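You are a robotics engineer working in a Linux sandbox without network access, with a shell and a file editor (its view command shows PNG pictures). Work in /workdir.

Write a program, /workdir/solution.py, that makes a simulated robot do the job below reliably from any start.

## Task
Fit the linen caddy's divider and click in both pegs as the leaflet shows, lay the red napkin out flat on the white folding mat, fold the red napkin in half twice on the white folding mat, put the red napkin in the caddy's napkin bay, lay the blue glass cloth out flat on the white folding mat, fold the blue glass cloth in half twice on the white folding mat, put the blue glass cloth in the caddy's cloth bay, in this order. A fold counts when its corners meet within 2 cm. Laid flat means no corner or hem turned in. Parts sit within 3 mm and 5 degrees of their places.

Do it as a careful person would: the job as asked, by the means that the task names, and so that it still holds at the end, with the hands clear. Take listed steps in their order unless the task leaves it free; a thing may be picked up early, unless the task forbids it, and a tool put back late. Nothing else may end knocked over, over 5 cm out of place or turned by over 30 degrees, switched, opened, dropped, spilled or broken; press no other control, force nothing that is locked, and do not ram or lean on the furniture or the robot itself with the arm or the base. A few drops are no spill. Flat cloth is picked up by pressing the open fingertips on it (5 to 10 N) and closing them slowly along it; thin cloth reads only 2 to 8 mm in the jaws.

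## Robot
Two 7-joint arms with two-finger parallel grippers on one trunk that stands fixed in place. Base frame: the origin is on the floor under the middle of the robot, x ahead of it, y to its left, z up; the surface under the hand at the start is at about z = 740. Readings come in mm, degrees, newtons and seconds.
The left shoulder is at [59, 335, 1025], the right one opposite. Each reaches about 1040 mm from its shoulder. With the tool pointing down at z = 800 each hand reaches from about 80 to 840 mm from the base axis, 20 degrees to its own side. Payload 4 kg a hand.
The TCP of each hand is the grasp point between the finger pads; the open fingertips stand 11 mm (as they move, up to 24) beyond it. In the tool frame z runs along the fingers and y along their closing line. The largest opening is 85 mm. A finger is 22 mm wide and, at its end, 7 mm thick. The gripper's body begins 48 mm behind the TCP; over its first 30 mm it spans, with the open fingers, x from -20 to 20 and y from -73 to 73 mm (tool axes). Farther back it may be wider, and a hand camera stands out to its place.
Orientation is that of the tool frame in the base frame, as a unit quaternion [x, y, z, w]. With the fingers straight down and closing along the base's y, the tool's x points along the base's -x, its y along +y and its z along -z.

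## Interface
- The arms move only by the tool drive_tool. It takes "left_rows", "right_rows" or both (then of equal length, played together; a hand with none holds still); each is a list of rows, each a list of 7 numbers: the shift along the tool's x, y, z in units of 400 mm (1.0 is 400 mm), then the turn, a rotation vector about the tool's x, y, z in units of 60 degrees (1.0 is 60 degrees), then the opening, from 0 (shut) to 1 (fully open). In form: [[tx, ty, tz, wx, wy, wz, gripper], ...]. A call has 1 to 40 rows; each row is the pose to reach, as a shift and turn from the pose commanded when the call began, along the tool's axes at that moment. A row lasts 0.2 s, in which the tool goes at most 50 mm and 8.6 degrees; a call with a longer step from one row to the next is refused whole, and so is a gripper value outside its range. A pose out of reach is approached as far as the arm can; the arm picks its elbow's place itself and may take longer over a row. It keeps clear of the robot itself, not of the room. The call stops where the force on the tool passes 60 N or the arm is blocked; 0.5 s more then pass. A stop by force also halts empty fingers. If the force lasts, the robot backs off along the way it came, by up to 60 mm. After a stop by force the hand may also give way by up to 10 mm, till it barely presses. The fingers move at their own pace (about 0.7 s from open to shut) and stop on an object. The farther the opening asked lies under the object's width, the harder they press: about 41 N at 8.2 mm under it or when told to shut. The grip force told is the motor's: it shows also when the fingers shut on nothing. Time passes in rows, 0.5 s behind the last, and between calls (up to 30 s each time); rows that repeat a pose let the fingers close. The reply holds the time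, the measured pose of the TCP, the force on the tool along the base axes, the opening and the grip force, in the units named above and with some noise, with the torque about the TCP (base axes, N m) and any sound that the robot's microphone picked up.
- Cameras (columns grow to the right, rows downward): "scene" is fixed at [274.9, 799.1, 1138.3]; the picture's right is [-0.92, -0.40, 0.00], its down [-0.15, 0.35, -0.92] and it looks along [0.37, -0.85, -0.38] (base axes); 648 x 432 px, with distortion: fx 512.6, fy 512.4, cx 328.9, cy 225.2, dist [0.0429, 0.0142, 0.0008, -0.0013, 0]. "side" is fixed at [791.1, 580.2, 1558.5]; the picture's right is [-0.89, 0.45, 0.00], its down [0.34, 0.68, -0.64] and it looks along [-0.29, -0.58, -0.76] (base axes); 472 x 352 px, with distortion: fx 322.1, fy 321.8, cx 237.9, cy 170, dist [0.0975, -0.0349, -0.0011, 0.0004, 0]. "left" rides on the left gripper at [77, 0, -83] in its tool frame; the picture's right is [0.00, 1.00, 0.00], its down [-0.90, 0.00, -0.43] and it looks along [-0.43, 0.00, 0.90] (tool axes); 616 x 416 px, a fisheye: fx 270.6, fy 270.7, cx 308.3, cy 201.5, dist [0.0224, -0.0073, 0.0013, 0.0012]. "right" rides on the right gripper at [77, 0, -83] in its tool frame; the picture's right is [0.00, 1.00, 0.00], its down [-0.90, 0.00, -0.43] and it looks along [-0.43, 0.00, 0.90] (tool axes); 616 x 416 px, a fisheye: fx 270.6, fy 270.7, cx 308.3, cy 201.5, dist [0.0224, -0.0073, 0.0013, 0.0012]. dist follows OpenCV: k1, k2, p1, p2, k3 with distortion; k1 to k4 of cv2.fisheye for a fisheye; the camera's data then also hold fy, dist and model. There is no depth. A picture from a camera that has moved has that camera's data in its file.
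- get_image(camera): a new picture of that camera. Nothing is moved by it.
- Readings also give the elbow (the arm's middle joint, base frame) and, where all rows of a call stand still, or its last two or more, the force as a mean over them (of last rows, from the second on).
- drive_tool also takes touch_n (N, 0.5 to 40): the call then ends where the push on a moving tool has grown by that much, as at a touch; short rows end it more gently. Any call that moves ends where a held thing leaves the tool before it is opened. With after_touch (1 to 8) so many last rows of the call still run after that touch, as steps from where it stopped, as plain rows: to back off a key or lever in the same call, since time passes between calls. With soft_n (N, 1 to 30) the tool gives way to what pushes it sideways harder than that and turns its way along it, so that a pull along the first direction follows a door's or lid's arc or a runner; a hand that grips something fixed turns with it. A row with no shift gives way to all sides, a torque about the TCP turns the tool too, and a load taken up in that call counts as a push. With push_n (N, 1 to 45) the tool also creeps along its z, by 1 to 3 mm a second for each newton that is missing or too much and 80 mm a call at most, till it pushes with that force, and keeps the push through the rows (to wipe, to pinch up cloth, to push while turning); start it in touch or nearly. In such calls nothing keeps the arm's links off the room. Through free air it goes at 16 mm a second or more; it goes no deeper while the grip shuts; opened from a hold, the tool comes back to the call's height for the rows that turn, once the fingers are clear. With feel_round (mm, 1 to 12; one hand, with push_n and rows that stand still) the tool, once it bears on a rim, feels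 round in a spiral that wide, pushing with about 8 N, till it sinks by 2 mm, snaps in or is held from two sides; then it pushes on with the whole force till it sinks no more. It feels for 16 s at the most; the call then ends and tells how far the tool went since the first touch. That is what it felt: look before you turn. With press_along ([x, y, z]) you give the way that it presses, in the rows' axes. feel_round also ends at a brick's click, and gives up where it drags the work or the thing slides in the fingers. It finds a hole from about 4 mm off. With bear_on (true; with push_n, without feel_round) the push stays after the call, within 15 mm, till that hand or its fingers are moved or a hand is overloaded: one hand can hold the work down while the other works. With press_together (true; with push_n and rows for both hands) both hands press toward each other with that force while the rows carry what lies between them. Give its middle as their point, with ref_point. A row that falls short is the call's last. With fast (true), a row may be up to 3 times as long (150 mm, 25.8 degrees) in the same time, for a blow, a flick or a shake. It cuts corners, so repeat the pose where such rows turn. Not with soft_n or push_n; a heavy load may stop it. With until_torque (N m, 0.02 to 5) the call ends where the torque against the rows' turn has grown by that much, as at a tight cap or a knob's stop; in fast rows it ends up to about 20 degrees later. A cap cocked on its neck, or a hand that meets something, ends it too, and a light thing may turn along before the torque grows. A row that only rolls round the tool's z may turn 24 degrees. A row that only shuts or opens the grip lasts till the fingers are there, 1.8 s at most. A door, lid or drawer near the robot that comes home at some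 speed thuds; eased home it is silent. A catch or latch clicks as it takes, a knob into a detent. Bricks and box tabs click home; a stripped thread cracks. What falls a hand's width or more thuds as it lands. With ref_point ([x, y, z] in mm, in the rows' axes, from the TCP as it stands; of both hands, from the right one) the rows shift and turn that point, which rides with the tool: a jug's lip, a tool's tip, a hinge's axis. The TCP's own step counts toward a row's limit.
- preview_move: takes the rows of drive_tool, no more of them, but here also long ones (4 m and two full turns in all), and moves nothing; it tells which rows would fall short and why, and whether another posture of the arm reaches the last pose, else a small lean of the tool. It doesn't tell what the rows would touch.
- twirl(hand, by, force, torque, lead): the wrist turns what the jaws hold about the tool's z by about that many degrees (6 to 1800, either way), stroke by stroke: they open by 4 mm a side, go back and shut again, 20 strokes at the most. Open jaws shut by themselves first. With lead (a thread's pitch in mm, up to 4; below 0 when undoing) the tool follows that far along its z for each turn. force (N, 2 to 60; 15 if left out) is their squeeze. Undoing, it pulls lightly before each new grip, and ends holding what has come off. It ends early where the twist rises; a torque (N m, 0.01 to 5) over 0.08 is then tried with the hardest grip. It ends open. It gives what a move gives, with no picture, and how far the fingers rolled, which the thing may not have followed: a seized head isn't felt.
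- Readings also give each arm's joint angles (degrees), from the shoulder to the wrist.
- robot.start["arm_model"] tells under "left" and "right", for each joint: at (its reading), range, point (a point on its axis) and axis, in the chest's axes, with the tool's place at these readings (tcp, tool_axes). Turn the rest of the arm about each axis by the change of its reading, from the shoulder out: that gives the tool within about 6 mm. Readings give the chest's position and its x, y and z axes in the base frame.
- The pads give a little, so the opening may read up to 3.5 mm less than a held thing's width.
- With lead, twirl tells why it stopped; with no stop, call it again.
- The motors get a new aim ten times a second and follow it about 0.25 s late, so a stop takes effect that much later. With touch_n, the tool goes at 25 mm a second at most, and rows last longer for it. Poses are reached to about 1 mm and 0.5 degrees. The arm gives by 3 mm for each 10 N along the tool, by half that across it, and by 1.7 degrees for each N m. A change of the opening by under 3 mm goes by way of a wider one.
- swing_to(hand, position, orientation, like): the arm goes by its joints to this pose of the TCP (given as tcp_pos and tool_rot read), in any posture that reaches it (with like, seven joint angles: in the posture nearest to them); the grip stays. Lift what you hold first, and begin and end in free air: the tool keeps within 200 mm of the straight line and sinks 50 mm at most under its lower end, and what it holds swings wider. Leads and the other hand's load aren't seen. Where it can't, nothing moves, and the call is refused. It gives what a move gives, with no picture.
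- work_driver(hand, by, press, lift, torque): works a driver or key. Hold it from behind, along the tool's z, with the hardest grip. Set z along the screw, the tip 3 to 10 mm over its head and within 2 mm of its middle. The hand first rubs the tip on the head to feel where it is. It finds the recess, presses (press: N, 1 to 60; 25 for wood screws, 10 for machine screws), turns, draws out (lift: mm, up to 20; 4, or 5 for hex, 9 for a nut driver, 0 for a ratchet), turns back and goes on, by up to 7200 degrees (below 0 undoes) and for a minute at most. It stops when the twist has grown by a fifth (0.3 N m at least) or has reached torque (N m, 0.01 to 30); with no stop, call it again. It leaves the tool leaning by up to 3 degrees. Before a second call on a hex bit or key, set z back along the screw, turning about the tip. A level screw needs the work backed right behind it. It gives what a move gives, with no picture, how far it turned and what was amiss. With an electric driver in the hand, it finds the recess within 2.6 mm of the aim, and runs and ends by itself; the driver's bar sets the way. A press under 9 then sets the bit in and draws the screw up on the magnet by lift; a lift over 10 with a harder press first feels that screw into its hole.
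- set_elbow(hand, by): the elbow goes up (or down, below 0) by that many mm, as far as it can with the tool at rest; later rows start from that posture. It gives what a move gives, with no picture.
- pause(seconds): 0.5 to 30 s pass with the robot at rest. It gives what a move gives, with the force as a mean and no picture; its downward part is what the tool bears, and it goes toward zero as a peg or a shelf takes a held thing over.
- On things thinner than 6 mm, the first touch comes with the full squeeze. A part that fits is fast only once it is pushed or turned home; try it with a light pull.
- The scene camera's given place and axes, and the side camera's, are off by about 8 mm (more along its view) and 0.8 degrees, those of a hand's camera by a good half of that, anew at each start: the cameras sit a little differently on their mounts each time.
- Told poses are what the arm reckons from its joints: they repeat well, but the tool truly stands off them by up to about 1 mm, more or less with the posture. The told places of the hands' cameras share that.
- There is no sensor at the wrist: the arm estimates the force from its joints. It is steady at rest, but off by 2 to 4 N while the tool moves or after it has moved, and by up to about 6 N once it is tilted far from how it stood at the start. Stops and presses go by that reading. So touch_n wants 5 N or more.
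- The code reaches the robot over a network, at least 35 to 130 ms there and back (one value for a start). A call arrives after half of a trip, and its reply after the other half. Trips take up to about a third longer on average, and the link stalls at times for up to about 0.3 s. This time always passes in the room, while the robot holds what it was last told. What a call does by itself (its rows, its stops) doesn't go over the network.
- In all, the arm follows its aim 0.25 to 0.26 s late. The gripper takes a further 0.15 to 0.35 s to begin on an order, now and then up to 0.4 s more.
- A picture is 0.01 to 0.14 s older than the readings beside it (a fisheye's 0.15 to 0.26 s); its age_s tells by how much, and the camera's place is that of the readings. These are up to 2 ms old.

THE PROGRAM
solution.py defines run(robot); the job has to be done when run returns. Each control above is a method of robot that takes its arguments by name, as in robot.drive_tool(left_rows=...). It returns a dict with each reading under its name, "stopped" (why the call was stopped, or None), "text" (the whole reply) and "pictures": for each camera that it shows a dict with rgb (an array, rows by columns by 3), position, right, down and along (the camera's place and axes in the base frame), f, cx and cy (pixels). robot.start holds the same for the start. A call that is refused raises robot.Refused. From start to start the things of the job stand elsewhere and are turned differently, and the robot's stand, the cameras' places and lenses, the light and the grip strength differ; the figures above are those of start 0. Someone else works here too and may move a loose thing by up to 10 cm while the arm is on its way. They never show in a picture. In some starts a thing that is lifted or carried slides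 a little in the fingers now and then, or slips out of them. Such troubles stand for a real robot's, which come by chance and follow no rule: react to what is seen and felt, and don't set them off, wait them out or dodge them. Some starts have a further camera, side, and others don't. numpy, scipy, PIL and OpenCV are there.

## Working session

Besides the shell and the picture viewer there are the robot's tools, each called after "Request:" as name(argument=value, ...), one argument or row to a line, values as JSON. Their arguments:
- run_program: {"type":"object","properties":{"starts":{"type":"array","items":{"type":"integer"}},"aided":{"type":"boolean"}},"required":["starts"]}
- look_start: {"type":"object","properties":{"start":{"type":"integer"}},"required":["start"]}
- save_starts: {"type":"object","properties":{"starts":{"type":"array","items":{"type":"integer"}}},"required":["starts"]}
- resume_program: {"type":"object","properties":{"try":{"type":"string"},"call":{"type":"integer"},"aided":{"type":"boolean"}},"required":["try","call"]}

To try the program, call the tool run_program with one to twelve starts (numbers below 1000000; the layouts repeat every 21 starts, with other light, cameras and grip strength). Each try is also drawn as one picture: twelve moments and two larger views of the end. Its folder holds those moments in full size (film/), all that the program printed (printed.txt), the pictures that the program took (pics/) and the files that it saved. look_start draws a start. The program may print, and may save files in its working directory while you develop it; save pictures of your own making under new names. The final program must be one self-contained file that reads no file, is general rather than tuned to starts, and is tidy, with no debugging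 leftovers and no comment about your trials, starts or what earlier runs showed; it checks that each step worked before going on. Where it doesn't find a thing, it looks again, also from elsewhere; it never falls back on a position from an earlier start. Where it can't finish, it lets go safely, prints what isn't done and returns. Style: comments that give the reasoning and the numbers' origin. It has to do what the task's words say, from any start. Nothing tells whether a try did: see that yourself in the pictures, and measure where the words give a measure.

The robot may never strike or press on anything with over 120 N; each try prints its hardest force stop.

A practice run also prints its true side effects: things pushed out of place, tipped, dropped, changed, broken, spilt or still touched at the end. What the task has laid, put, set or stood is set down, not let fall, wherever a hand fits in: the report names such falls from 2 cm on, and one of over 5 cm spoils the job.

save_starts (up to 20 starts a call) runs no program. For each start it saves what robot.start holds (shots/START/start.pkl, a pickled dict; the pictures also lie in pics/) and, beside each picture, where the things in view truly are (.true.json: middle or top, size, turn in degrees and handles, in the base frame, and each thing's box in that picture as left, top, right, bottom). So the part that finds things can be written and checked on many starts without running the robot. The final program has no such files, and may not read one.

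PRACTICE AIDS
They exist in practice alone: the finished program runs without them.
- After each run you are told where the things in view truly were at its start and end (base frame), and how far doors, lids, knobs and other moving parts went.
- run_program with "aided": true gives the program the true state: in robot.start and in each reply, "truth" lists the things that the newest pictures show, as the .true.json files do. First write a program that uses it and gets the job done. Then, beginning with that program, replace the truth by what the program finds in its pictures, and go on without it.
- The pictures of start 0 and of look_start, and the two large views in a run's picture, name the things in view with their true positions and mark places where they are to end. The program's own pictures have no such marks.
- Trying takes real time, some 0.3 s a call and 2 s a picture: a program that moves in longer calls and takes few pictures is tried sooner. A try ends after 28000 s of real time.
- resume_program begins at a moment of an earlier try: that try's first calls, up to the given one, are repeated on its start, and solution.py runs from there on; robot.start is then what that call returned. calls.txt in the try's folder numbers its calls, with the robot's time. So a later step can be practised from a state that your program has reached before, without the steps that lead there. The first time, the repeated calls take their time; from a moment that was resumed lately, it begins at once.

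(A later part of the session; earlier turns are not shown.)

View /workdir/view/a.png

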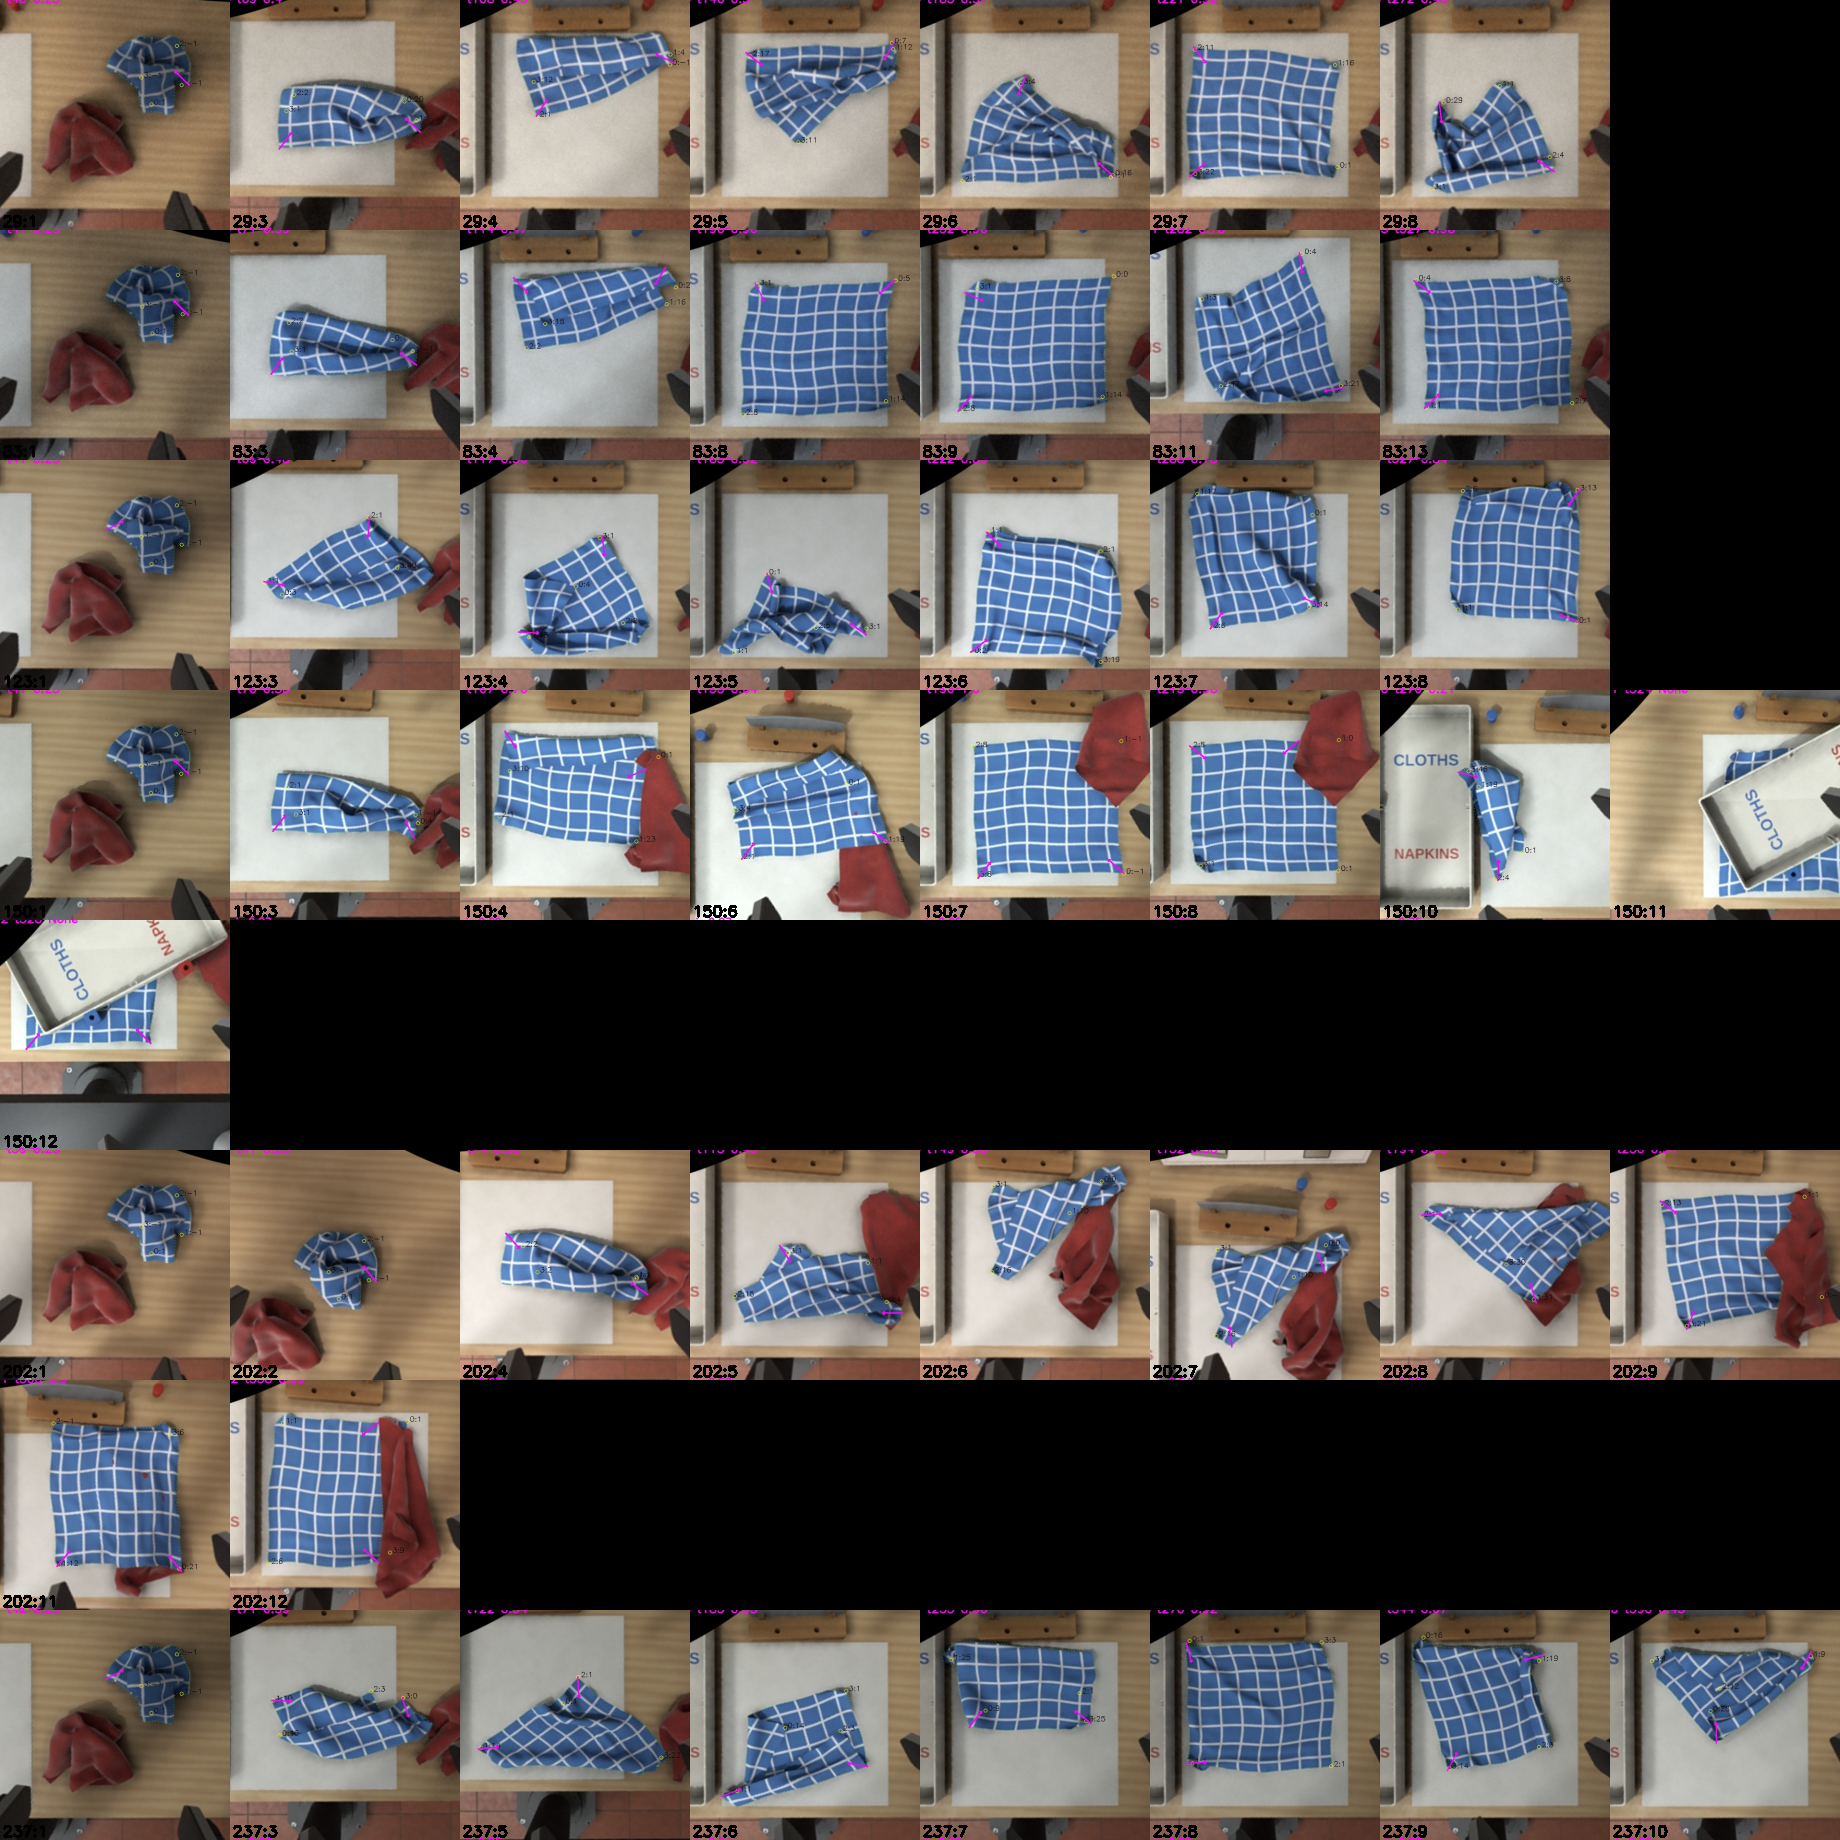

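```bash
cd /workdir; for s in 55 90; do echo == $s; grep -v '^mount\|^sockets\|^mat\|whole False\|^  TRUTH  t\|q hover\|CHECKP' runs/034_start$s/log.txt | cut -c1-210; done
```

```text
== 55
empty {'left': 0.0, 'right': 0.0}
red {'from_corner': 16, 'short': 3, 'drop': 10, 'pitch': 20, 'stroke': 10, 'stow': 'spine'}
LOOK 1 red area 0.25 box [162.5 187.5] whole True
 MOVE drag [0.8] [(3, 55)]
  pinched {'r': (3.6, 0, 8)} None  r:c3[-34, -12, -5]
LOOK 3 red area 0.37 box [244.7 182.9] whole True
 MOVE pair 0.56 [0.95, 0.49] [(1, 1), (2, 75)]
  pinched {'l': (1.7, -7, 7), 'r': (2.3, 8, 8)} None  l:c1[0, 0, 8] r:c2[-27, -37, 7]
 155:0.0 164:3.0  TRUTH hanging span 158 t=87 [[-26, 97, 61], [0, 84, 328], [-8, -16, 289], [-2, -130, 40]] open 0.1 top 338 d [268, 108, 273, 230, 255, 359]
  lays [(0, 1.0), (-180, 74.0)] flip to 1.0
  TRUTH down  l:c1[-1, 0, 8] r:c2[-22, 62, -32] t=95 [[-134, 61, 12], [131, 58, 17], [92, -42, 9], [-146, -170, 1]] open 0.69 top 24 d [266, 108, 271, 232, 249, 360]
   q  {'l': [29, 65, 13, 57, -44, 69, -140], 'r': [6, 66, 12, 54, -24, 89, -125]}
LOOK 4 red area 0.75 box [260.1 300.7] whole True
 MOVE pair 0.87 [0.95, 0.8] [(1, 2), (0, 3)]
  pinched {'l': (1.7, 4, 7), 'r': (1.7, -4, 6)} None  l:c1[-3, 0, 5] r:c0[-4, 0, 15]
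 249:0.0 258:0.7 269:2.0 278:5.9  TRUTH hanging span 269 t=129 [[1, -153, 337], [-2, 135, 326], [-2, 159, 46], [-6, -127, 53]] open 0.07 top 337 d [289, 281, 287, 285, 427, 379]
  lays [(0, 13.0), (-180, 94.0)] flip to 1.0
  TRUTH down  l:c1[-5, 0, 6] r:c0[-8, 1, 21] t=137 [[122, -155, 28], [124, 121, 15], [-155, 146, 9], [-148, -144, 17]] open 0.97 top 28 d [277, 281, 291, 271, 410, 381]
   q  {'l': [30, 73, 14, 34, -26, 93, -154], 'r': [156, -70, 133, 62, 25, 82, 32]}
travel: an arm is wound up
SHORT [('left hand out of reach, approached as far as the arm can', 'row 3 (row 3: joint 6 at its end (1 is at the shoulder); short by 20.0 mm and 0.0 degrees)')] {'l': [24, 75, 14, 5, -26, 118, -160]}
LOOK 6 red area 1.01 box [302.6 310.4] whole True
  flat? gaps [2.5 2.  4.2 0.9] waves [14.6  9.6  9.  10.8] short [-0.4  0.6  0.3 -4.3] local [[-150, -144], [139, -152], [138, 137], [-157, 146]]
  fold 1 options [(32.0, 88, 90), (15.0, -92, -90), (40.0, 88, 90), (59.0, -92, -90), (75.0, -179, 90), (113.0, 1, 90), (98.0, -179, -90), (91.0, 1, -90)] laid [1. 0. 0.]
 MOVE fold 1 [] [(2, 133), (1, 120)]
  pinched {'l': (1.7, -4, 7), 'r': (1.7, 0, 8)} None  l:c3[27, -132, 20] r:c1[28, -125, 12]
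  TRUTH hanging t=187 [[143, -12, 25], [122, 5, 41], [-145, -3, 29], [-137, -28, 36]] open 0.09 top 179 d [31, 268, 27, 281, 289, 262]
  TRUTH down t=193 [[153, 125, 1], [134, 110, 15], [-149, 120, 7], [-140, 123, 0]] open 0.49 top 23 d [27, 284, 11, 294, 303, 275]
LOOK 7 red area 0.52 box [153.5 309.4] whole True
ONCE t=204 sides [147, 294, 146, 303] ERR [((0, 1), [-19, -15, 13]), ((3, 2), [-9, -3, 7])] z [2, 15, 7, 0] top 15
  fold 2 options [(18.0, -6), (49.0, 178)]
 MOVE fold 2 [] [(2, 14), (2, 116)]
  pinched {'l': (2.1, -28, 7), 'r': (4.8, 8, 7)} None  l:c2[8, 0, 10] r:c2[-107, -2, 23]
  TRUTH pinched t=215 [[153, 125, 2], [128, 116, 15], [-121, 111, 11], [-130, 114, 0]] open 0.48 top 18 d [29, 250, 14, 284, 275, 259]
  TRUTH over pitch [18, 20] t=219 [[153, 125, 2], [128, 116, 15], [111, 122, 20], [-38, 20, 1]] open 0.29 top 38 d [29, 18, 182, 218, 45, 193]
  TRUTH released t=223 [[153, 125, 2], [136, 121, 14], [134, 119, 9], [-36, 17, 1]] open 0.29 top 37 d [21, 5, 199, 218, 21, 202]
LOOK 8 red area 0.34 box [183.  203.3] whole True
TWICE t=233 sides [142, 164, 143, 207] SPREAD xy 179 3d 179 [[13, 51], [-4, 40], [81, -18], [-89, -74]] z [1, 16, 13, 11] top 24
  stow options [(8.0, -6, 0), (7.0, -6, 90), (29.0, -6, 180), (26.0, -6, -90)]
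 MOVE stow [] [(3, 53)]
  pinched {'l': (5.2, 0, 7)} None  l:c3[45, 4, 8]
  TRUTH pinched t=247 [[150, 126, 1], [133, 114, 16], [221, 56, 13], [56, 0, 10]] open 0.29 top 25 d [25, 105, 174, 158, 100, 138]
  TRUTH above bay t=253 [[-135, 199, 131], [-114, 204, 148], [-101, 171, 73], [-106, 217, 99]] open 0.07 top 256 d [27, 82, 53, 46, 72, 51]
  TRUTH down t=257 [[-142, 244, 3], [-126, 258, 2], [-102, 204, 12], [-111, 240, 5]] open 0.24 top 42 d [21, 59, 37, 31, 57, 23]
LOOK 9 red area 0.29 box [173.1 165.9] whole True
STOWED t=264 sides [142, 171, 177, 140] SPREAD xy 60 3d 61 [[-22, 7], [-6, 22], [19, -33], [10, 3]] z [6, 2, 12, 5] top 32 in bay [-87. -81.] [86. 86.]
== 90
empty {'left': 0.0, 'right': 0.0}
red {'from_corner': 30, 'short': 3, 'drop': 10, 'pitch': 20, 'stroke': 10, 'stow': 'corner'}
LOOK 1 red area 0.25 box [161.2 186.4] whole True
 MOVE drag [0.8] [(3, 53)]
  pinched {'r': (3.2, 0, 6)} None  r:c3[-32, -9, -4]
LOOK 3 red area 0.38 box [251.  177.6] whole True
 MOVE pair 0.60 [0.95, 0.8] [(1, 2), (3, 86)]
  pinched {'l': (2.3, 0, 7), 'r': (2.1, 12, 7)} None  l:c1[-3, 0, 12] r:c3[-19, -50, -3]
 221:0.0 232:-0.1 242:0.5 252:1.1 262:1.3 272:0.7 282:1.0 292:1.7 301:1.9 311:1.3 321:2.3 331:3.4  TRUTH hanging span 325 t=95 [[-35, 39, 105], [0, 167, 333], [-74, -86, 264], [-6, -186, 193]] open 0.22 top 341
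  lays [(0, 12.0), (180, 74.0)] flip to 1.0
  TRUTH down  l:c1[-3, 1, 14] r:c2[-21, 78, -44] t=102 [[-134, 4, 8], [97, 125, 22], [35, -126, 7], [-33, -224, -2]] open 0.68 top 41 d [262, 259, 120, 250, 214, 374]
   q  {'l': [26, 66, 24, 52, -33, 84, -137], 'r': [5, 67, 10, 50, -22, 90, -127]}
 MOVE pair 0.90 [0.84, 0.95] [(1, 4), (0, 3)]
  pinched {'l': (2.1, 0, 9), 'r': (8.1, 0, 7)} None  l:c1[0, -1, 0] r:c0[5, 4, 9]
 239:0.0 249:-0.8 258:0.2 268:0.2 278:1.8 285:3.3  TRUTH hanging span 279 t=158 [[-1, -145, 337], [-1, 141, 325], [6, 153, 47], [-11, -104, 59]] open 0.08 top 345 d [287, 278, 258, 281, 416, 362]
  lays [(0, 13.0), (180, 72.0)] flip to 1.0
  TRUTH down  l:c1[0, -1, 0] r:c0[-5, 0, 11] t=166 [[126, -154, 20], [121, 122, 11], [-152, 146, 8], [-145, -130, 21]] open 0.97 top 21 d [277, 275, 277, 273, 410, 367]
   q  {'l': [21, 70, 15, 40, -25, 88, -143], 'r': [-7, 70, -29, 49, 5, 82, -144]}
LOOK 7 red area 1.00 box [297.9 312.5] whole True
  flat? gaps [ 0.4  1.5 14.1  4. ] waves [14.9  6.8  8.9 14.4] short [13.8  1.4  1.1 -2.9] local [[-149, -136], [140, -145], [144, 144], [-149, 140]]
 STROKE [144.  144.1] 14.115487941131514
LOOK 8 red area 1.00 box [299.6 309.2] whole True
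  flat? gaps [ 1.   1.9 16.5  2.5] waves [14.9  4.9  9.1 14.4] short [13.1  2.5 -0.7 -6. ] local [[-148, -135], [139, -144], [147, 146], [-149, 141]]
 STROKE [147.5 145.9] 16.479706610314803
LOOK 9 red area 0.99 box [301.1 307.2] whole True
  flat? gaps [ 2.5  1.  18.1  3.7] waves [15.   7.7 10.2 15.2] short [13.1  0.9  1.6 -5.1] local [[-145, -132], [144, -140], [152, 148], [-143, 145]]
 MOVE pair 0.72 [0.38, 0.95] [(3, 10), (0, 4)]
  pinched {'l': (1.6, 0, 8), 'r': (1.6, 4, 7)} None  l:c3[0, 0, 33] r:c0[6, 0, 1]
 258:0.0 268:-0.4 277:3.6  TRUTH hanging span 271 t=227 [[-1, -138, 320], [4, -117, 60], [2, 159, 51], [-1, 152, 349]] open 0.06 top 349 d [260, 277, 298, 292, 401, 395]
  lays [(0, 13.0), (180, 73.0)] flip to 1.0
  TRUTH down  l:c3[1, 0, 30] r:c0[5, 1, 1] t=235 [[115, -148, 10], [-137, -135, 1], [-150, 146, 1], [126, 127, 35]] open 0.96 top 35 d [253, 282, 279, 277, 397, 374]
   q  {'l': [6, 68, -35, 52, 22, 76, 15], 'r': [-5, 70, -24, 49, 0, 82, -143]}
LOOK 10 red area 1.00 box [305.3 300.1] whole True
  flat? gaps [15.3  3.3  3.5  1.4] waves [16.7  8.2  4.  12.3] short [ 0.4  3.  -5.6  0.1] local [[-147, -147], [140, -153], [144, 143], [-145, 143]]
 STROKE [-146.7 -146.8] 15.282063854837684
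LOOK 12 red area 0.96 box [302.8 292. ] whole True
  flat? gaps [4.1 3.3 3.  1.7] waves [ 2.6  5.4  5.  17.8] short [19.2 11.3 -2.4  0.4] local [[-193, -179], [85, -196], [98, 96], [-191, 92]]
 MOVE pair 0.92 [0.95, 0.95] [(2, 4), (1, 11)]
  pinched {'l': (2.1, 8, 7), 'r': (2.3, -16, 6)} None  l:c2[-3, 0, -1] r:c1[-6, -1, -8]
 241:0.0 250:0.9 260:2.1 267:4.6  TRUTH hanging span 259 t=286 [[9, -174, 73], [-1, -118, 323], [0, 126, 322], [-1, 115, 57]] open 0.06 top 351 d [256, 245, 265, 290, 390, 354]
  lays [(0, 8.0), (180, 67.0)] flip to 1.0
  TRUTH down  l:c2[-5, 0, -1] r:c1[-7, 6, -8] t=293 [[-114, -181, 1], [118, -125, 9], [121, 118, 9], [-142, 109, 7]] open 0.92 top 20 d [239, 244, 264, 292, 381, 351]
   q  {'l': [16, 70, -3, 40, -9, 86, -149], 'r': [-12, 61, -21, 72, -15, 58, -130]}
SETBACK the red cloth won't lie flat
```

```bash
cd /workdir; ls; ls src dev runs | head -150; wc -l src/*.py
```

```text
__pycache__
dev
log.txt
pics
runs
shots
solution.py
src
src_v1
start0
view
dev:
__pycache__
base.py
cal.py
col.py
crop.py
crops.py
devhead.py
e1.py
e10.py
e11.py
e12.py
e13.py
e14.py
e15.py
e16.py
e17.py
e18.py
e19.py
e2.py
e20.py
e21.py
e22.py
e23.py
e24.py
e25.py
e26.py
e27.py
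e28.py
e29.py
e3.py
e4.py
e5.py
e6.py
e7.py
e8.py
e9.py
err024.pkl
fake.py
fing.py
k0.py
last.sh
lib.py
looks.py
looks.sh
mk.sh
mont.py
ov.py
prim.py
prim2.py
prim3.py
rows.py
t1.py
t2.py
t3.py
t4.py
t5.py
tf.py
tf2.py
truths.py
x.sh

runs:
003_start0
004_start0
005_start18
005_start2
006_start0
006_start18
006_start2
007_start18
008_start18
009_start18
010_start18
010_start2
011_start2
012_start2
013_start2
014_start2
015_start2
016_start2
017_start2
018_start2
019_start2
020_start2
021_start2
022_start2
023_start0
024_start1
024_start11
024_start14
024_start15
024_start16
024_start5
025_start0
025_start11
026_start0
026_start10
026_start12
026_start3
026_start4
026_start6
026_start7
026_start8
027_start12
027_start15
027_start32
028_start0
028_start12
028_start15
028_start32
029_start1
029_start11
029_start2
029_start5
030_start2
031_start2
032_start2
033_start13
033_start2
033_start23
033_start24
034_start123
034_start128
034_start150
034_start176
034_start202
034_start230
034_start237
034_start29
034_start3
034_start55
034_start83
034_start90

src:
10_geometry.py
20_motion.py
30_eyes.py
40_find.py
50_bench.py
60_parts.py
70_outline.py
75_hands.py
80_cloth.py
85_fold.py
  118 src/10_geometry.py
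  325 src/20_motion.py
  168 src/30_eyes.py
  183 src/40_find.py
   84 src/50_bench.py
  193 src/60_parts.py
  103 src/70_outline.py
  196 src/75_hands.py
  242 src/80_cloth.py
  157 src/85_fold.py
 1769 total
```

```bash
cd /workdir; cat src/10_geometry.py src/20_motion.py
```

```text
import collections
import itertools

import numpy as np
import cv2
from scipy import ndimage, optimize
from scipy.spatial.transform import Rotation

HANDS = ('left', 'right')
UP = np.array([0.0, 0.0, 1.0])


# ---------------------------------------------------------------- geometry

def unit(v):
    v = np.asarray(v, float)
    return v / (np.linalg.norm(v, axis=-1, keepdims=True) + 1e-12)


def heading(degrees):
    """Level unit vector; 0 is straight ahead, 90 is the robot's left."""
    return np.array([np.cos(np.radians(degrees)), np.sin(np.radians(degrees)), 0.0])


def bearing(v):
    return float(np.degrees(np.arctan2(v[1], v[0])))


def wrap(degrees, period=360.0):
    return (degrees + period / 2) % period - period / 2


def at(point, z):
    return np.array([point[0], point[1], z], float)


def grid(*values):
    return np.stack(np.meshgrid(*values, indexing='ij'), -1).reshape(-1, len(values)).astype(float)


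def length(v):
    return np.linalg.norm(v, axis=-1)


def angle(a, b):
    return np.degrees(np.arccos(np.clip((unit(a) * unit(b)).sum(-1), -1, 1)))


def turn(axis, degrees):
    cross, radians = np.cross(np.eye(3), unit(axis)), np.radians(degrees)[..., None, None]
    return np.eye(3) + np.sin(radians) * cross + (1 - np.cos(radians)) * (cross @ cross)


def tool(yaw, lean=0.0):
    """Tool axes with the fingers down and the camera on the side `yaw`.

    `lean` swings the fingertips toward that side. It turns about the closing line, so both
    fingertips stay at one height."""
    return turn(UP, yaw) @ turn([0, 1, 0], -lean) @ np.diag([1.0, -1.0, -1.0])


def leaning(yaw, lean):
    """Like tool(), with the fingertips swung along a level vector whose length is in degrees."""
    return Rotation.from_rotvec(np.radians(np.cross(lean, UP))).as_matrix() @ tool(yaw)


def yaw_and_lean(axes):
    """The inverse of leaning()."""
    level = at(axes[:, 2], 0)
    lean = unit(level) * np.degrees(np.arctan2(np.linalg.norm(level), -axes[2, 2]))
    return bearing(Rotation.from_rotvec(np.radians(np.cross(UP, lean))).apply(axes[:, 0])), lean


def project(cam, points):
    """Pixels at which a camera shows points of the base frame."""
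    d = np.asarray(points, float) - cam['position']
    x, y, z = d @ cam['right'], d @ cam['down'], d @ cam['along']
    k = cam['dist']
    if cam['model'] == 'fisheye':
        r = np.hypot(x, y) + 1e-9
        t = np.arctan2(r, z)
        t2 = t * t
        s = t * (1 + t2 * (k[0] + t2 * (k[1] + t2 * (k[2] + t2 * k[3])))) / r
        u, v = x * s, y * s
    else:
        z = np.maximum(z, 1e-3)
        x, y = np.clip(x / z, -2, 2), np.clip(y / z, -2, 2)
        r2 = x * x + y * y
        s = 1 + r2 * (k[0] + r2 * (k[1] + r2 * k[4]))
        u = x * s + 2 * k[2] * x * y + k[3] * (r2 + 2 * x * x)
        v = y * s + k[2] * (r2 + 2 * y * y) + 2 * k[3] * x * y
    return np.stack([cam['f'] * u + cam['cx'], cam['fy'] * v + cam['cy']], -1)


def rays(cam, pixels):
    """Unit directions in the base frame along which pixels look."""
    pixels = np.asarray(pixels, float)
    flat = pixels.reshape(-1, 2)
    x, y = (flat[:, 0] - cam['cx']) / cam['f'], (flat[:, 1] - cam['cy']) / cam['fy']
    k = cam['dist']
    if cam['model'] == 'fisheye':
        r = np.hypot(x, y) + 1e-12
        t = r
        for _ in range(6):
            t2 = t * t
            t = r / (1 + t2 * (k[0] + t2 * (k[1] + t2 * (k[2] + t2 * k[3]))))
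        d = np.stack([np.sin(t) * x / r, np.sin(t) * y / r, np.cos(t)], -1)
    else:
        q = cv2.undistortPoints(np.stack([x, y], -1)[:, None], np.eye(3), np.array(k, float))[:, 0]
        d = unit(np.c_[q, np.ones(len(q))])
    return (d @ np.array([cam['right'], cam['down'], cam['along']])).reshape(*pixels.shape[:-1], 3)


def on_level(cam, pixels, z):
    """Where pixels meet the level plane at height z."""
    d = rays(cam, pixels)
    return cam['position'] + d * ((z - cam['position'][2]) / np.minimum(d[..., 2], -1e-3))[..., None]


# ---------------------------------------------------------------- arms

TIP = 23.5  # the fingertips' distance beyond the TCP at openings up to 40 mm
CAMERA = np.array([77.0, 0.0, -83.0])  # a hand camera's place in its tool frame


class Setback(Exception):
    """A step went wrong; the hands let go, and it is tried again from a new look."""


def clearance(place, axes, opening, obstacles):
    """The least distance from the hand to obstacles, given as (one end, other end, radius, top)."""
    gap = opening / 2
    sections = [(11, gap, TIP), (11, gap + 7, TIP), (11, gap + 8, 10), (12, gap + 9, 2), (12, gap + 10, -5), (16, gap + 18, -12),
                (18, gap + 22, -20), (19, gap + 27, -33), (20, gap + 32, -48), (20, 0, -48), (38, 45, -78), (38, 0, -78)]
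    points = np.array([(a * x, b * y, z) for x, y, z in sections for a in (-1, 1) for b in (-1, 1)]
                      + [CAMERA + (x, y, z) for x in (-14, 14) for y in (-20, 20) for z in (-14, 14)])
    points = points @ np.swapaxes(axes, -1, -2) + place[..., None, :]
    least = np.full(place.shape[:-1], np.inf)
    for one, other, radius, top in obstacles:
        line, offsets = (other - one)[:2], (points - one)[..., :2]
        share = np.clip(offsets @ line / (line @ line + 1e-9), 0, 1)
        beside = length(offsets - share[..., None] * line) - radius
        least = np.minimum(least, np.maximum(beside, points[..., 2] - top).min(-1))
    return least


class ArmModel:
    """The joint chain of robot.start['arm_model'], used to judge reach and to name postures."""

    def __init__(self, model, chest, chest_axes):
        axes = np.array(chest_axes, float).T
        self.points = np.array(model['point']) @ axes.T + chest
        self.axes = unit(np.array(model['axis']) @ axes.T)
        self.rest = np.array(model['at'], float)
        self.limits = np.array(model['range'], float)
        self.tcp = axes @ model['tcp'] + chest
        self.tool = axes @ np.array(model['tool_axes']).T
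        self.shoulder = at(self.points[0], self.points[1][2])
        self.upper = np.linalg.norm(self.points[3] - self.points[1])
        self.fore = np.linalg.norm(self.points[5] - self.points[3])
        self.hand = np.linalg.norm(self.tcp - self.points[5])

    def forward(self, angles):
        """Tool place, tool axes and Jacobian (mm and radians) at these joint angles."""
        rot, shift, points, axes = np.eye(3), np.zeros(3), [], []
        steps = Rotation.from_rotvec(self.axes * np.radians(angles - self.rest)[:, None]).as_matrix()
        for point, axis, step in zip(self.points, self.axes, steps):
            points.append(rot @ point + shift)
            axes.append(rot @ axis)
            shift = shift + rot @ (point - step @ point)
            rot = rot @ step
        tcp = rot @ self.tcp + shift
        return tcp, rot @ self.tool, np.r_[np.cross(axes, tcp - np.array(points)).T, np.array(axes).T]

    def posture(self, place, axes):
        """Elbow-up joint angles for a pose: the posture with the most room to every joint limit."""
        way = bearing(place - self.hand * axes[:, 2] - self.shoulder)
        angles = np.array([way * self.axes[0][2], 40.0, 0.0, 80.0, 0.0, 50.0, 0.0])
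        weight = np.array([1, 1, 1, 300, 300, 300.0])
        for _ in range(60):
            tcp, rot, jacobian = self.forward(angles)
            miss = np.r_[place - tcp, Rotation.from_matrix(axes @ rot.T).as_rotvec()] * weight
            if np.linalg.norm(miss) < 0.5:
                break
            jacobian = jacobian * weight[:, None]
            jacobian[:, 2] = 0  # the upper arm doesn't roll, which keeps the elbow on top
            step = np.degrees(jacobian.T @ np.linalg.solve(jacobian @ jacobian.T + 400 * np.eye(6), miss))
            angles = np.clip(angles + step * min(1, 25 / np.abs(step).max()), *self.limits.T)
        return angles

    def elbow(self, wrist):
        """Where the elbow is when it stays on top."""
        span, line = length(wrist - self.shoulder)[..., None], unit(wrist - self.shoulder)
        along = np.clip((self.upper ** 2 - self.fore ** 2 + span ** 2) / (2 * span), -self.upper, self.upper)
        return self.shoulder + along * line + np.sqrt(self.upper ** 2 - along ** 2) * unit(UP - line[..., 2:] * line)

    def wrist(self, place, axes):
        """The wrist's place and the angles of its three joints, the first of them without its sign."""
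        wrist = place - self.hand * axes[..., 2]
        forearm = wrist - self.elbow(wrist)
        hinge = np.cross(axes[..., 2], forearm)
        return (wrist, angle(hinge, np.cross(wrist - self.shoulder, UP)), angle(forearm, axes[..., 2]),
                np.degrees(np.arctan2((hinge * axes[..., 0]).sum(-1), (hinge * axes[..., 1]).sum(-1))))

    def slack(self, place, axes):
        """How comfortably poses are reached, in mm (a degree counts as 3 mm); below 0 they aren't."""
        wrist, twist, bend, roll = self.wrist(place, axes)
        span, trunk = length(wrist - self.shoulder), np.hypot(wrist[..., 0], np.maximum(wrist[..., 2] - self.shoulder[2], 0))
        # The elbow's limit of 145 degrees leaves a span of 245 mm, a straight wrist is singular,
        # and the two roll joints end at 175 degrees.
        return np.minimum.reduce([self.upper + self.fore - 10 - span, span - 265, trunk - 200, 3 * (112 - bend),
                                  3 * (bend - 20), 3 * (160 - np.abs(roll)), 3 * (120 - twist)])

    def balls(self, place, axes):
        """The arm at a pose as balls (x, y, z, radius): fingers, knuckles, camera, hand and links."""
        hand = np.array([(0, 20, 10, 14), (0, -20, 10, 14), (0, 32, -35, 22), (0, -32, -35, 22), (*CAMERA, 25)]
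                        + [(0, 0, -z, 45) for z in range(100, 311, 70)], float)
        hand[:, :3] = hand[:, :3] @ axes.T + place
        elbow = self.elbow(hand[-1, :3])
        links = np.r_[np.linspace(hand[-1, :3], elbow, 6), np.linspace(elbow, self.shoulder, 7)]
        return np.r_[hand, np.insert(links, 3, 48, axis=1)]

    def outward(self, place):
        return unit(at(np.asarray(place) - self.shoulder, 0))

    def unwound(self, yaw, place):
        """A yaw as the last joint has to reach it: its dead zone is with the camera toward the shoulder."""
        way = bearing(self.outward(place))
        return way + wrap(yaw - way)

    def easy(self, point, yaw, ahead=0.0, liked=0.0):
        """The pose nearest to upright that brings the spot `ahead` of the TCP to a point with room to spare."""
        def pose(lean):
            axes = leaning(yaw, lean * self.outward(point))
            return point - ahead * axes[:, 2], axes
        return pose(max(np.arange(-45, 66, 3.0), key=lambda a: min(self.slack(*pose(a)), 25) - 0.1 * abs(a - liked)))


class Robot:
    """The robot's controls in terms of poses in the base frame; openings are in mm."""

    FULL = 85.0

    def __init__(self, robot):
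        self.api = robot
        self.state = dict(robot.start)
        chest = np.array(self.state['chest position'], float)
        self.arm = {h: ArmModel(self.state['arm_model'][h], chest, self.state['chest axes']) for h in HANDS}
        self.asked = {h: min(self.FULL, self.opening(h)) for h in HANDS}
        self.empty = {h: 0.0 for h in HANDS}  # what the jaws read when shut on nothing

    def place(self, hand):
        return np.array(self.state[hand + '_tcp_pos'], float)

    def axes(self, hand):
        return Rotation.from_quat(self.state[hand + '_tool_rot']).as_matrix()

    def opening(self, hand):
        return float(self.state[hand + '_opening'])

    def force(self, hand):
        return np.array(self.state[hand + '_contact_force'], float)

    def tips(self, hand):
        return self.place(hand) + TIP * self.axes(hand)[:, 2]

    def gap(self, left, right):
        """The room between the two arms at these poses."""
        a, b = self.arm['left'].balls(*left[:2]), self.arm['right'].balls(*right[:2])
        return (length(a[:, None, :3] - b[:, :3]) - a[:, 3:] - b[:, 3]).min()

    def note(self, reply):
        self.state.update(reply)
        return reply

    def pause(self, seconds):
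        return self.note(self.api.pause(seconds=seconds))

    def picture(self, camera):
        return self.note(self.api.get_image(camera=camera))['pictures'][camera]

    def rows(self, paths):
        """drive_tool's rows for lists of (place, axes, opening), for one hand or both together."""
        rows = {}
        for hand, path in paths.items():
            place, axes = self.place(hand), self.axes(hand)
            rows[hand + '_rows'] = [[*(axes.T @ (p - place) / 400).tolist(),
                                     *(np.degrees(Rotation.from_matrix(axes.T @ r).as_rotvec()) / 60).tolist(),
                                     float(np.clip((width or 0) / self.FULL, 0, 1))] for p, r, width in path]
        return rows

    def reaches(self, paths):
        """Whether the robot itself finds that these poses can be passed in turn."""
        reply = self.api.preview_move(**self.rows(paths))
        if 'every row is in reach' not in reply['text']: print('  PREVIEW', reply['text'][:260].replace('\n', ' | '))  #DEV
        return 'every row is in reach' in reply['text']

    def drive(self, paths, **options):
        reply = self.note(self.api.drive_tool(**self.rows(paths), **options))
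        self.asked.update({hand: path[-1][2] for hand, path in paths.items()})
        reply['short'] = any('out of reach' in key for key in reply)
        if reply['short']: print('SHORT', [(k, v) for k, v in reply.items() if 'out of reach' in k], {h[0]: np.round(reply[h + '_joint angles']).astype(int).tolist() for h in paths})  #DEV
        return reply

    def between(self, hand, start, goal, count):
        """Rows from one pose to the next; the yaw goes the way round that the last joint allows."""
        (yaw0, lean0), (yaw1, lean1) = yaw_and_lean(start[1]), yaw_and_lean(goal[1])
        if abs(wrap(yaw1 - yaw0)) < 30:
            yaw1 = yaw0 + wrap(yaw1 - yaw0)
        else:
            yaw0, yaw1 = self.arm[hand].unwound(yaw0, start[0]), self.arm[hand].unwound(yaw1, goal[0])
        return [(start[0] + (goal[0] - start[0]) * s, leaning(yaw0 + (yaw1 - yaw0) * s, lean0 + (lean1 - lean0) * s),
                 goal[2]) for s in np.arange(1, count + 1) / count]

    @staticmethod
    def longest_row(start, rows, step):
        """The longest of these rows as a share of what a row may be (8.6 degrees, less a margin)."""
        return max(max(np.linalg.norm(b[0] - a[0]) / step, np.degrees(Rotation.from_matrix(a[1].T @ b[1]).magnitude()) / 8.2)
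                   for a, b in zip([start] + rows, rows))

    def go(self, ways, step=45.0, rest=0, **options):
        """Move through waypoints (place, axes, opening) on straight lines; None keeps a value.

        Two hands pass their waypoints together. `rest` rows stand still at the end."""
        now = {h: self.pose(h) for h in ways}
        legs = []
        for leg in zip(*ways.values()):
            now = {h: tuple(old if new is None else new for old, new in zip(now[h], point))
                   for h, point in zip(ways, leg)}
            legs.append(now)
        while True:
            now = first = {h: self.pose(h) for h in ways}
            rows = []
            for index, goals in enumerate(legs):
                count = 1
                while True:
                    part = {h: self.between(h, now[h], goals[h], count) for h in ways}
                    excess = max(self.longest_row(now[h], part[h], step) for h in ways)
                    if excess <= 1:
                        break
                    count = int(np.ceil(count * excess))
                rows += [(index, {h: part[h][k] for h in ways}) for k in range(count)]
                now = goals
            rows += rows[-1:] * rest
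            # A call has 40 rows at most, and a turn vector is unique only below 180 degrees.
            count = next((k for k, (_, row) in enumerate(rows[:40]) if any(
                Rotation.from_matrix(first[h][1].T @ row[h][1]).magnitude() > np.radians(170) for h in ways)), 40)
            reply = self.drive({h: [row[h] for _, row in rows[:count]] for h in ways}, **options)
            if reply['stopped'] and ('touch_n' not in options or 'left the tool' in reply['stopped']):
                raise Setback(reply['stopped'])
            if reply['short'] and any(np.linalg.norm(self.place(h) - legs[-1][h][0]) > 6 for h in ways):
                raise Setback('a pose is out of reach')
            if count >= len(rows) or reply['stopped'] or reply['short']:
                return reply
            legs = legs[rows[count][0]:]

    def move(self, hand, place=None, axes=None, opening=None, **options):
        place = None if place is None else np.asarray(place, float)
        return self.go({hand: [(place, axes, opening)]}, **options)

    def pose(self, hand):
        return self.place(hand), self.axes(hand), self.asked[hand]

    def route(self, hand, goal, level):
        """Waypoints up to a level, across and down to a goal, leaned as little as the arm's reach demands."""
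        arm, start = self.arm[hand], self.pose(hand)
        goal = tuple(old if new is None else new for old, new in zip(start, goal))
        first, last = ((at(place, max(place[2], level)), axes, opening) for place, axes, opening in (start, goal))
        leans, points = np.arange(-48, 49, 4.0), []
        for place, axes, opening in [first] + self.between(hand, first, last, 5):
            turned = turn(np.cross(arm.outward(place), UP), leans) @ axes
            points.append((place, turned[np.argmax(np.minimum(arm.slack(place, turned), 4) - 0.2 * np.abs(leans))], opening))
        return points + [goal]

    def travel(self, goals, rest=0, level=880.0):
        """Take hands to poses (place, axes, opening) over the top of everything on the table."""
        routes = {h: self.route(h, goal, level) for h, goal in goals.items()}
        orders = [[tuple(routes)]] + [[HANDS[:1], HANDS[1:]], [HANDS[1:], HANDS[:1]]] * (len(routes) == 2)

        def room(order):
            now, least = {h: self.pose(h) for h in HANDS}, 35
            for hands, k in itertools.product(order, range(7)):
                now.update({h: routes[h][k] for h in hands})
                least = min(least, self.gap(now['left'], now['right']))
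            return least

        try:
            if any(self.wound(h) for h in routes):
                raise Setback('an arm is wound up')
            for hands in max(orders, key=room):
                self.go({h: routes[h] for h in hands}, rest=rest)
            return
        except Setback as trouble:
            print('travel:', trouble)  #DEV
            if self.state['stopped'] and str(trouble) == self.state['stopped']:
                raise
        # The straight way leads past a joint's end or the other arm, so each arm goes by its joints.
        for hand, route in routes.items():
            if self.place(hand)[2] < level:
                self.drive({hand: [(self.place(hand) + rise * UP, *self.pose(hand)[1:]) for rise in (40, 80, 120)]})
        for hand, route in routes.items():
            if not self.swing(hand, at(route[-2][0], max(route[-2][0][2], level + 60)), route[-2][1]):
                raise Setback('the %s arm finds no way' % hand)
        self.go({h: route[-1:] for h, route in routes.items()}, rest=rest)

    def wound(self, hand):
        """Whether the shoulder or the wrist has flipped over, which leaves their joints little room."""
        return np.abs(self.state[hand + '_joint angles'])[[0, 2, 4]].max() > 125

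    def parked(self, hand):
        """A pose out to the hand's own side, clear of everything that the other arm does."""
        side = 1 if hand == 'left' else -1
        return np.array([470.0, side * 530, 960]), tool(side * 20, 10), None

    def viewing(self, hand, target, height, yaws=None, back=0.0):
        """A pose whose camera looks at a target from `height`, from as little behind it as the arm allows."""
        arm = self.arm[hand]
        way = bearing(arm.outward(target))
        options = []
        for yaw in way + np.arange(-90, 91, 30) if yaws is None else yaws:
            for behind in back + np.arange(0, 1.1 * height, 20):
                # At a lean of 17 degrees, straight down lies in the middle of the picture's free part.
                axes = tool(yaw, 17 + np.degrees(np.arctan2(behind, height)))
                place = target + height * UP - behind * heading(yaw) - axes @ CAMERA
                options.append((min(arm.slack(place, axes), 20) - 0.05 * behind - 0.02 * abs(wrap(yaw - way)), place, axes))
        return (*max(options, key=lambda option: option[0])[1:], self.FULL)

    def push(self, hand, force, **options):
        """Push straight down from where the hand is."""
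        return self.drive({hand: [self.pose(hand)] * 3}, push_n=force,
                          press_along=(self.axes(hand).T @ -UP).tolist(), **options)

    def swing(self, hand, place, axes):
        """Go by the joints into the elbow-up posture; False if the robot finds no way."""
        try:
            self.note(self.api.swing_to(hand=hand, position=[float(v) for v in place],
                                        orientation=Rotation.from_matrix(axes).as_quat().tolist(),
                                        like=self.arm[hand].posture(np.asarray(place, float), axes).tolist()))
        except self.api.Refused as e:
            print('swing refused', e)  #DEV
            return False
        return True
```

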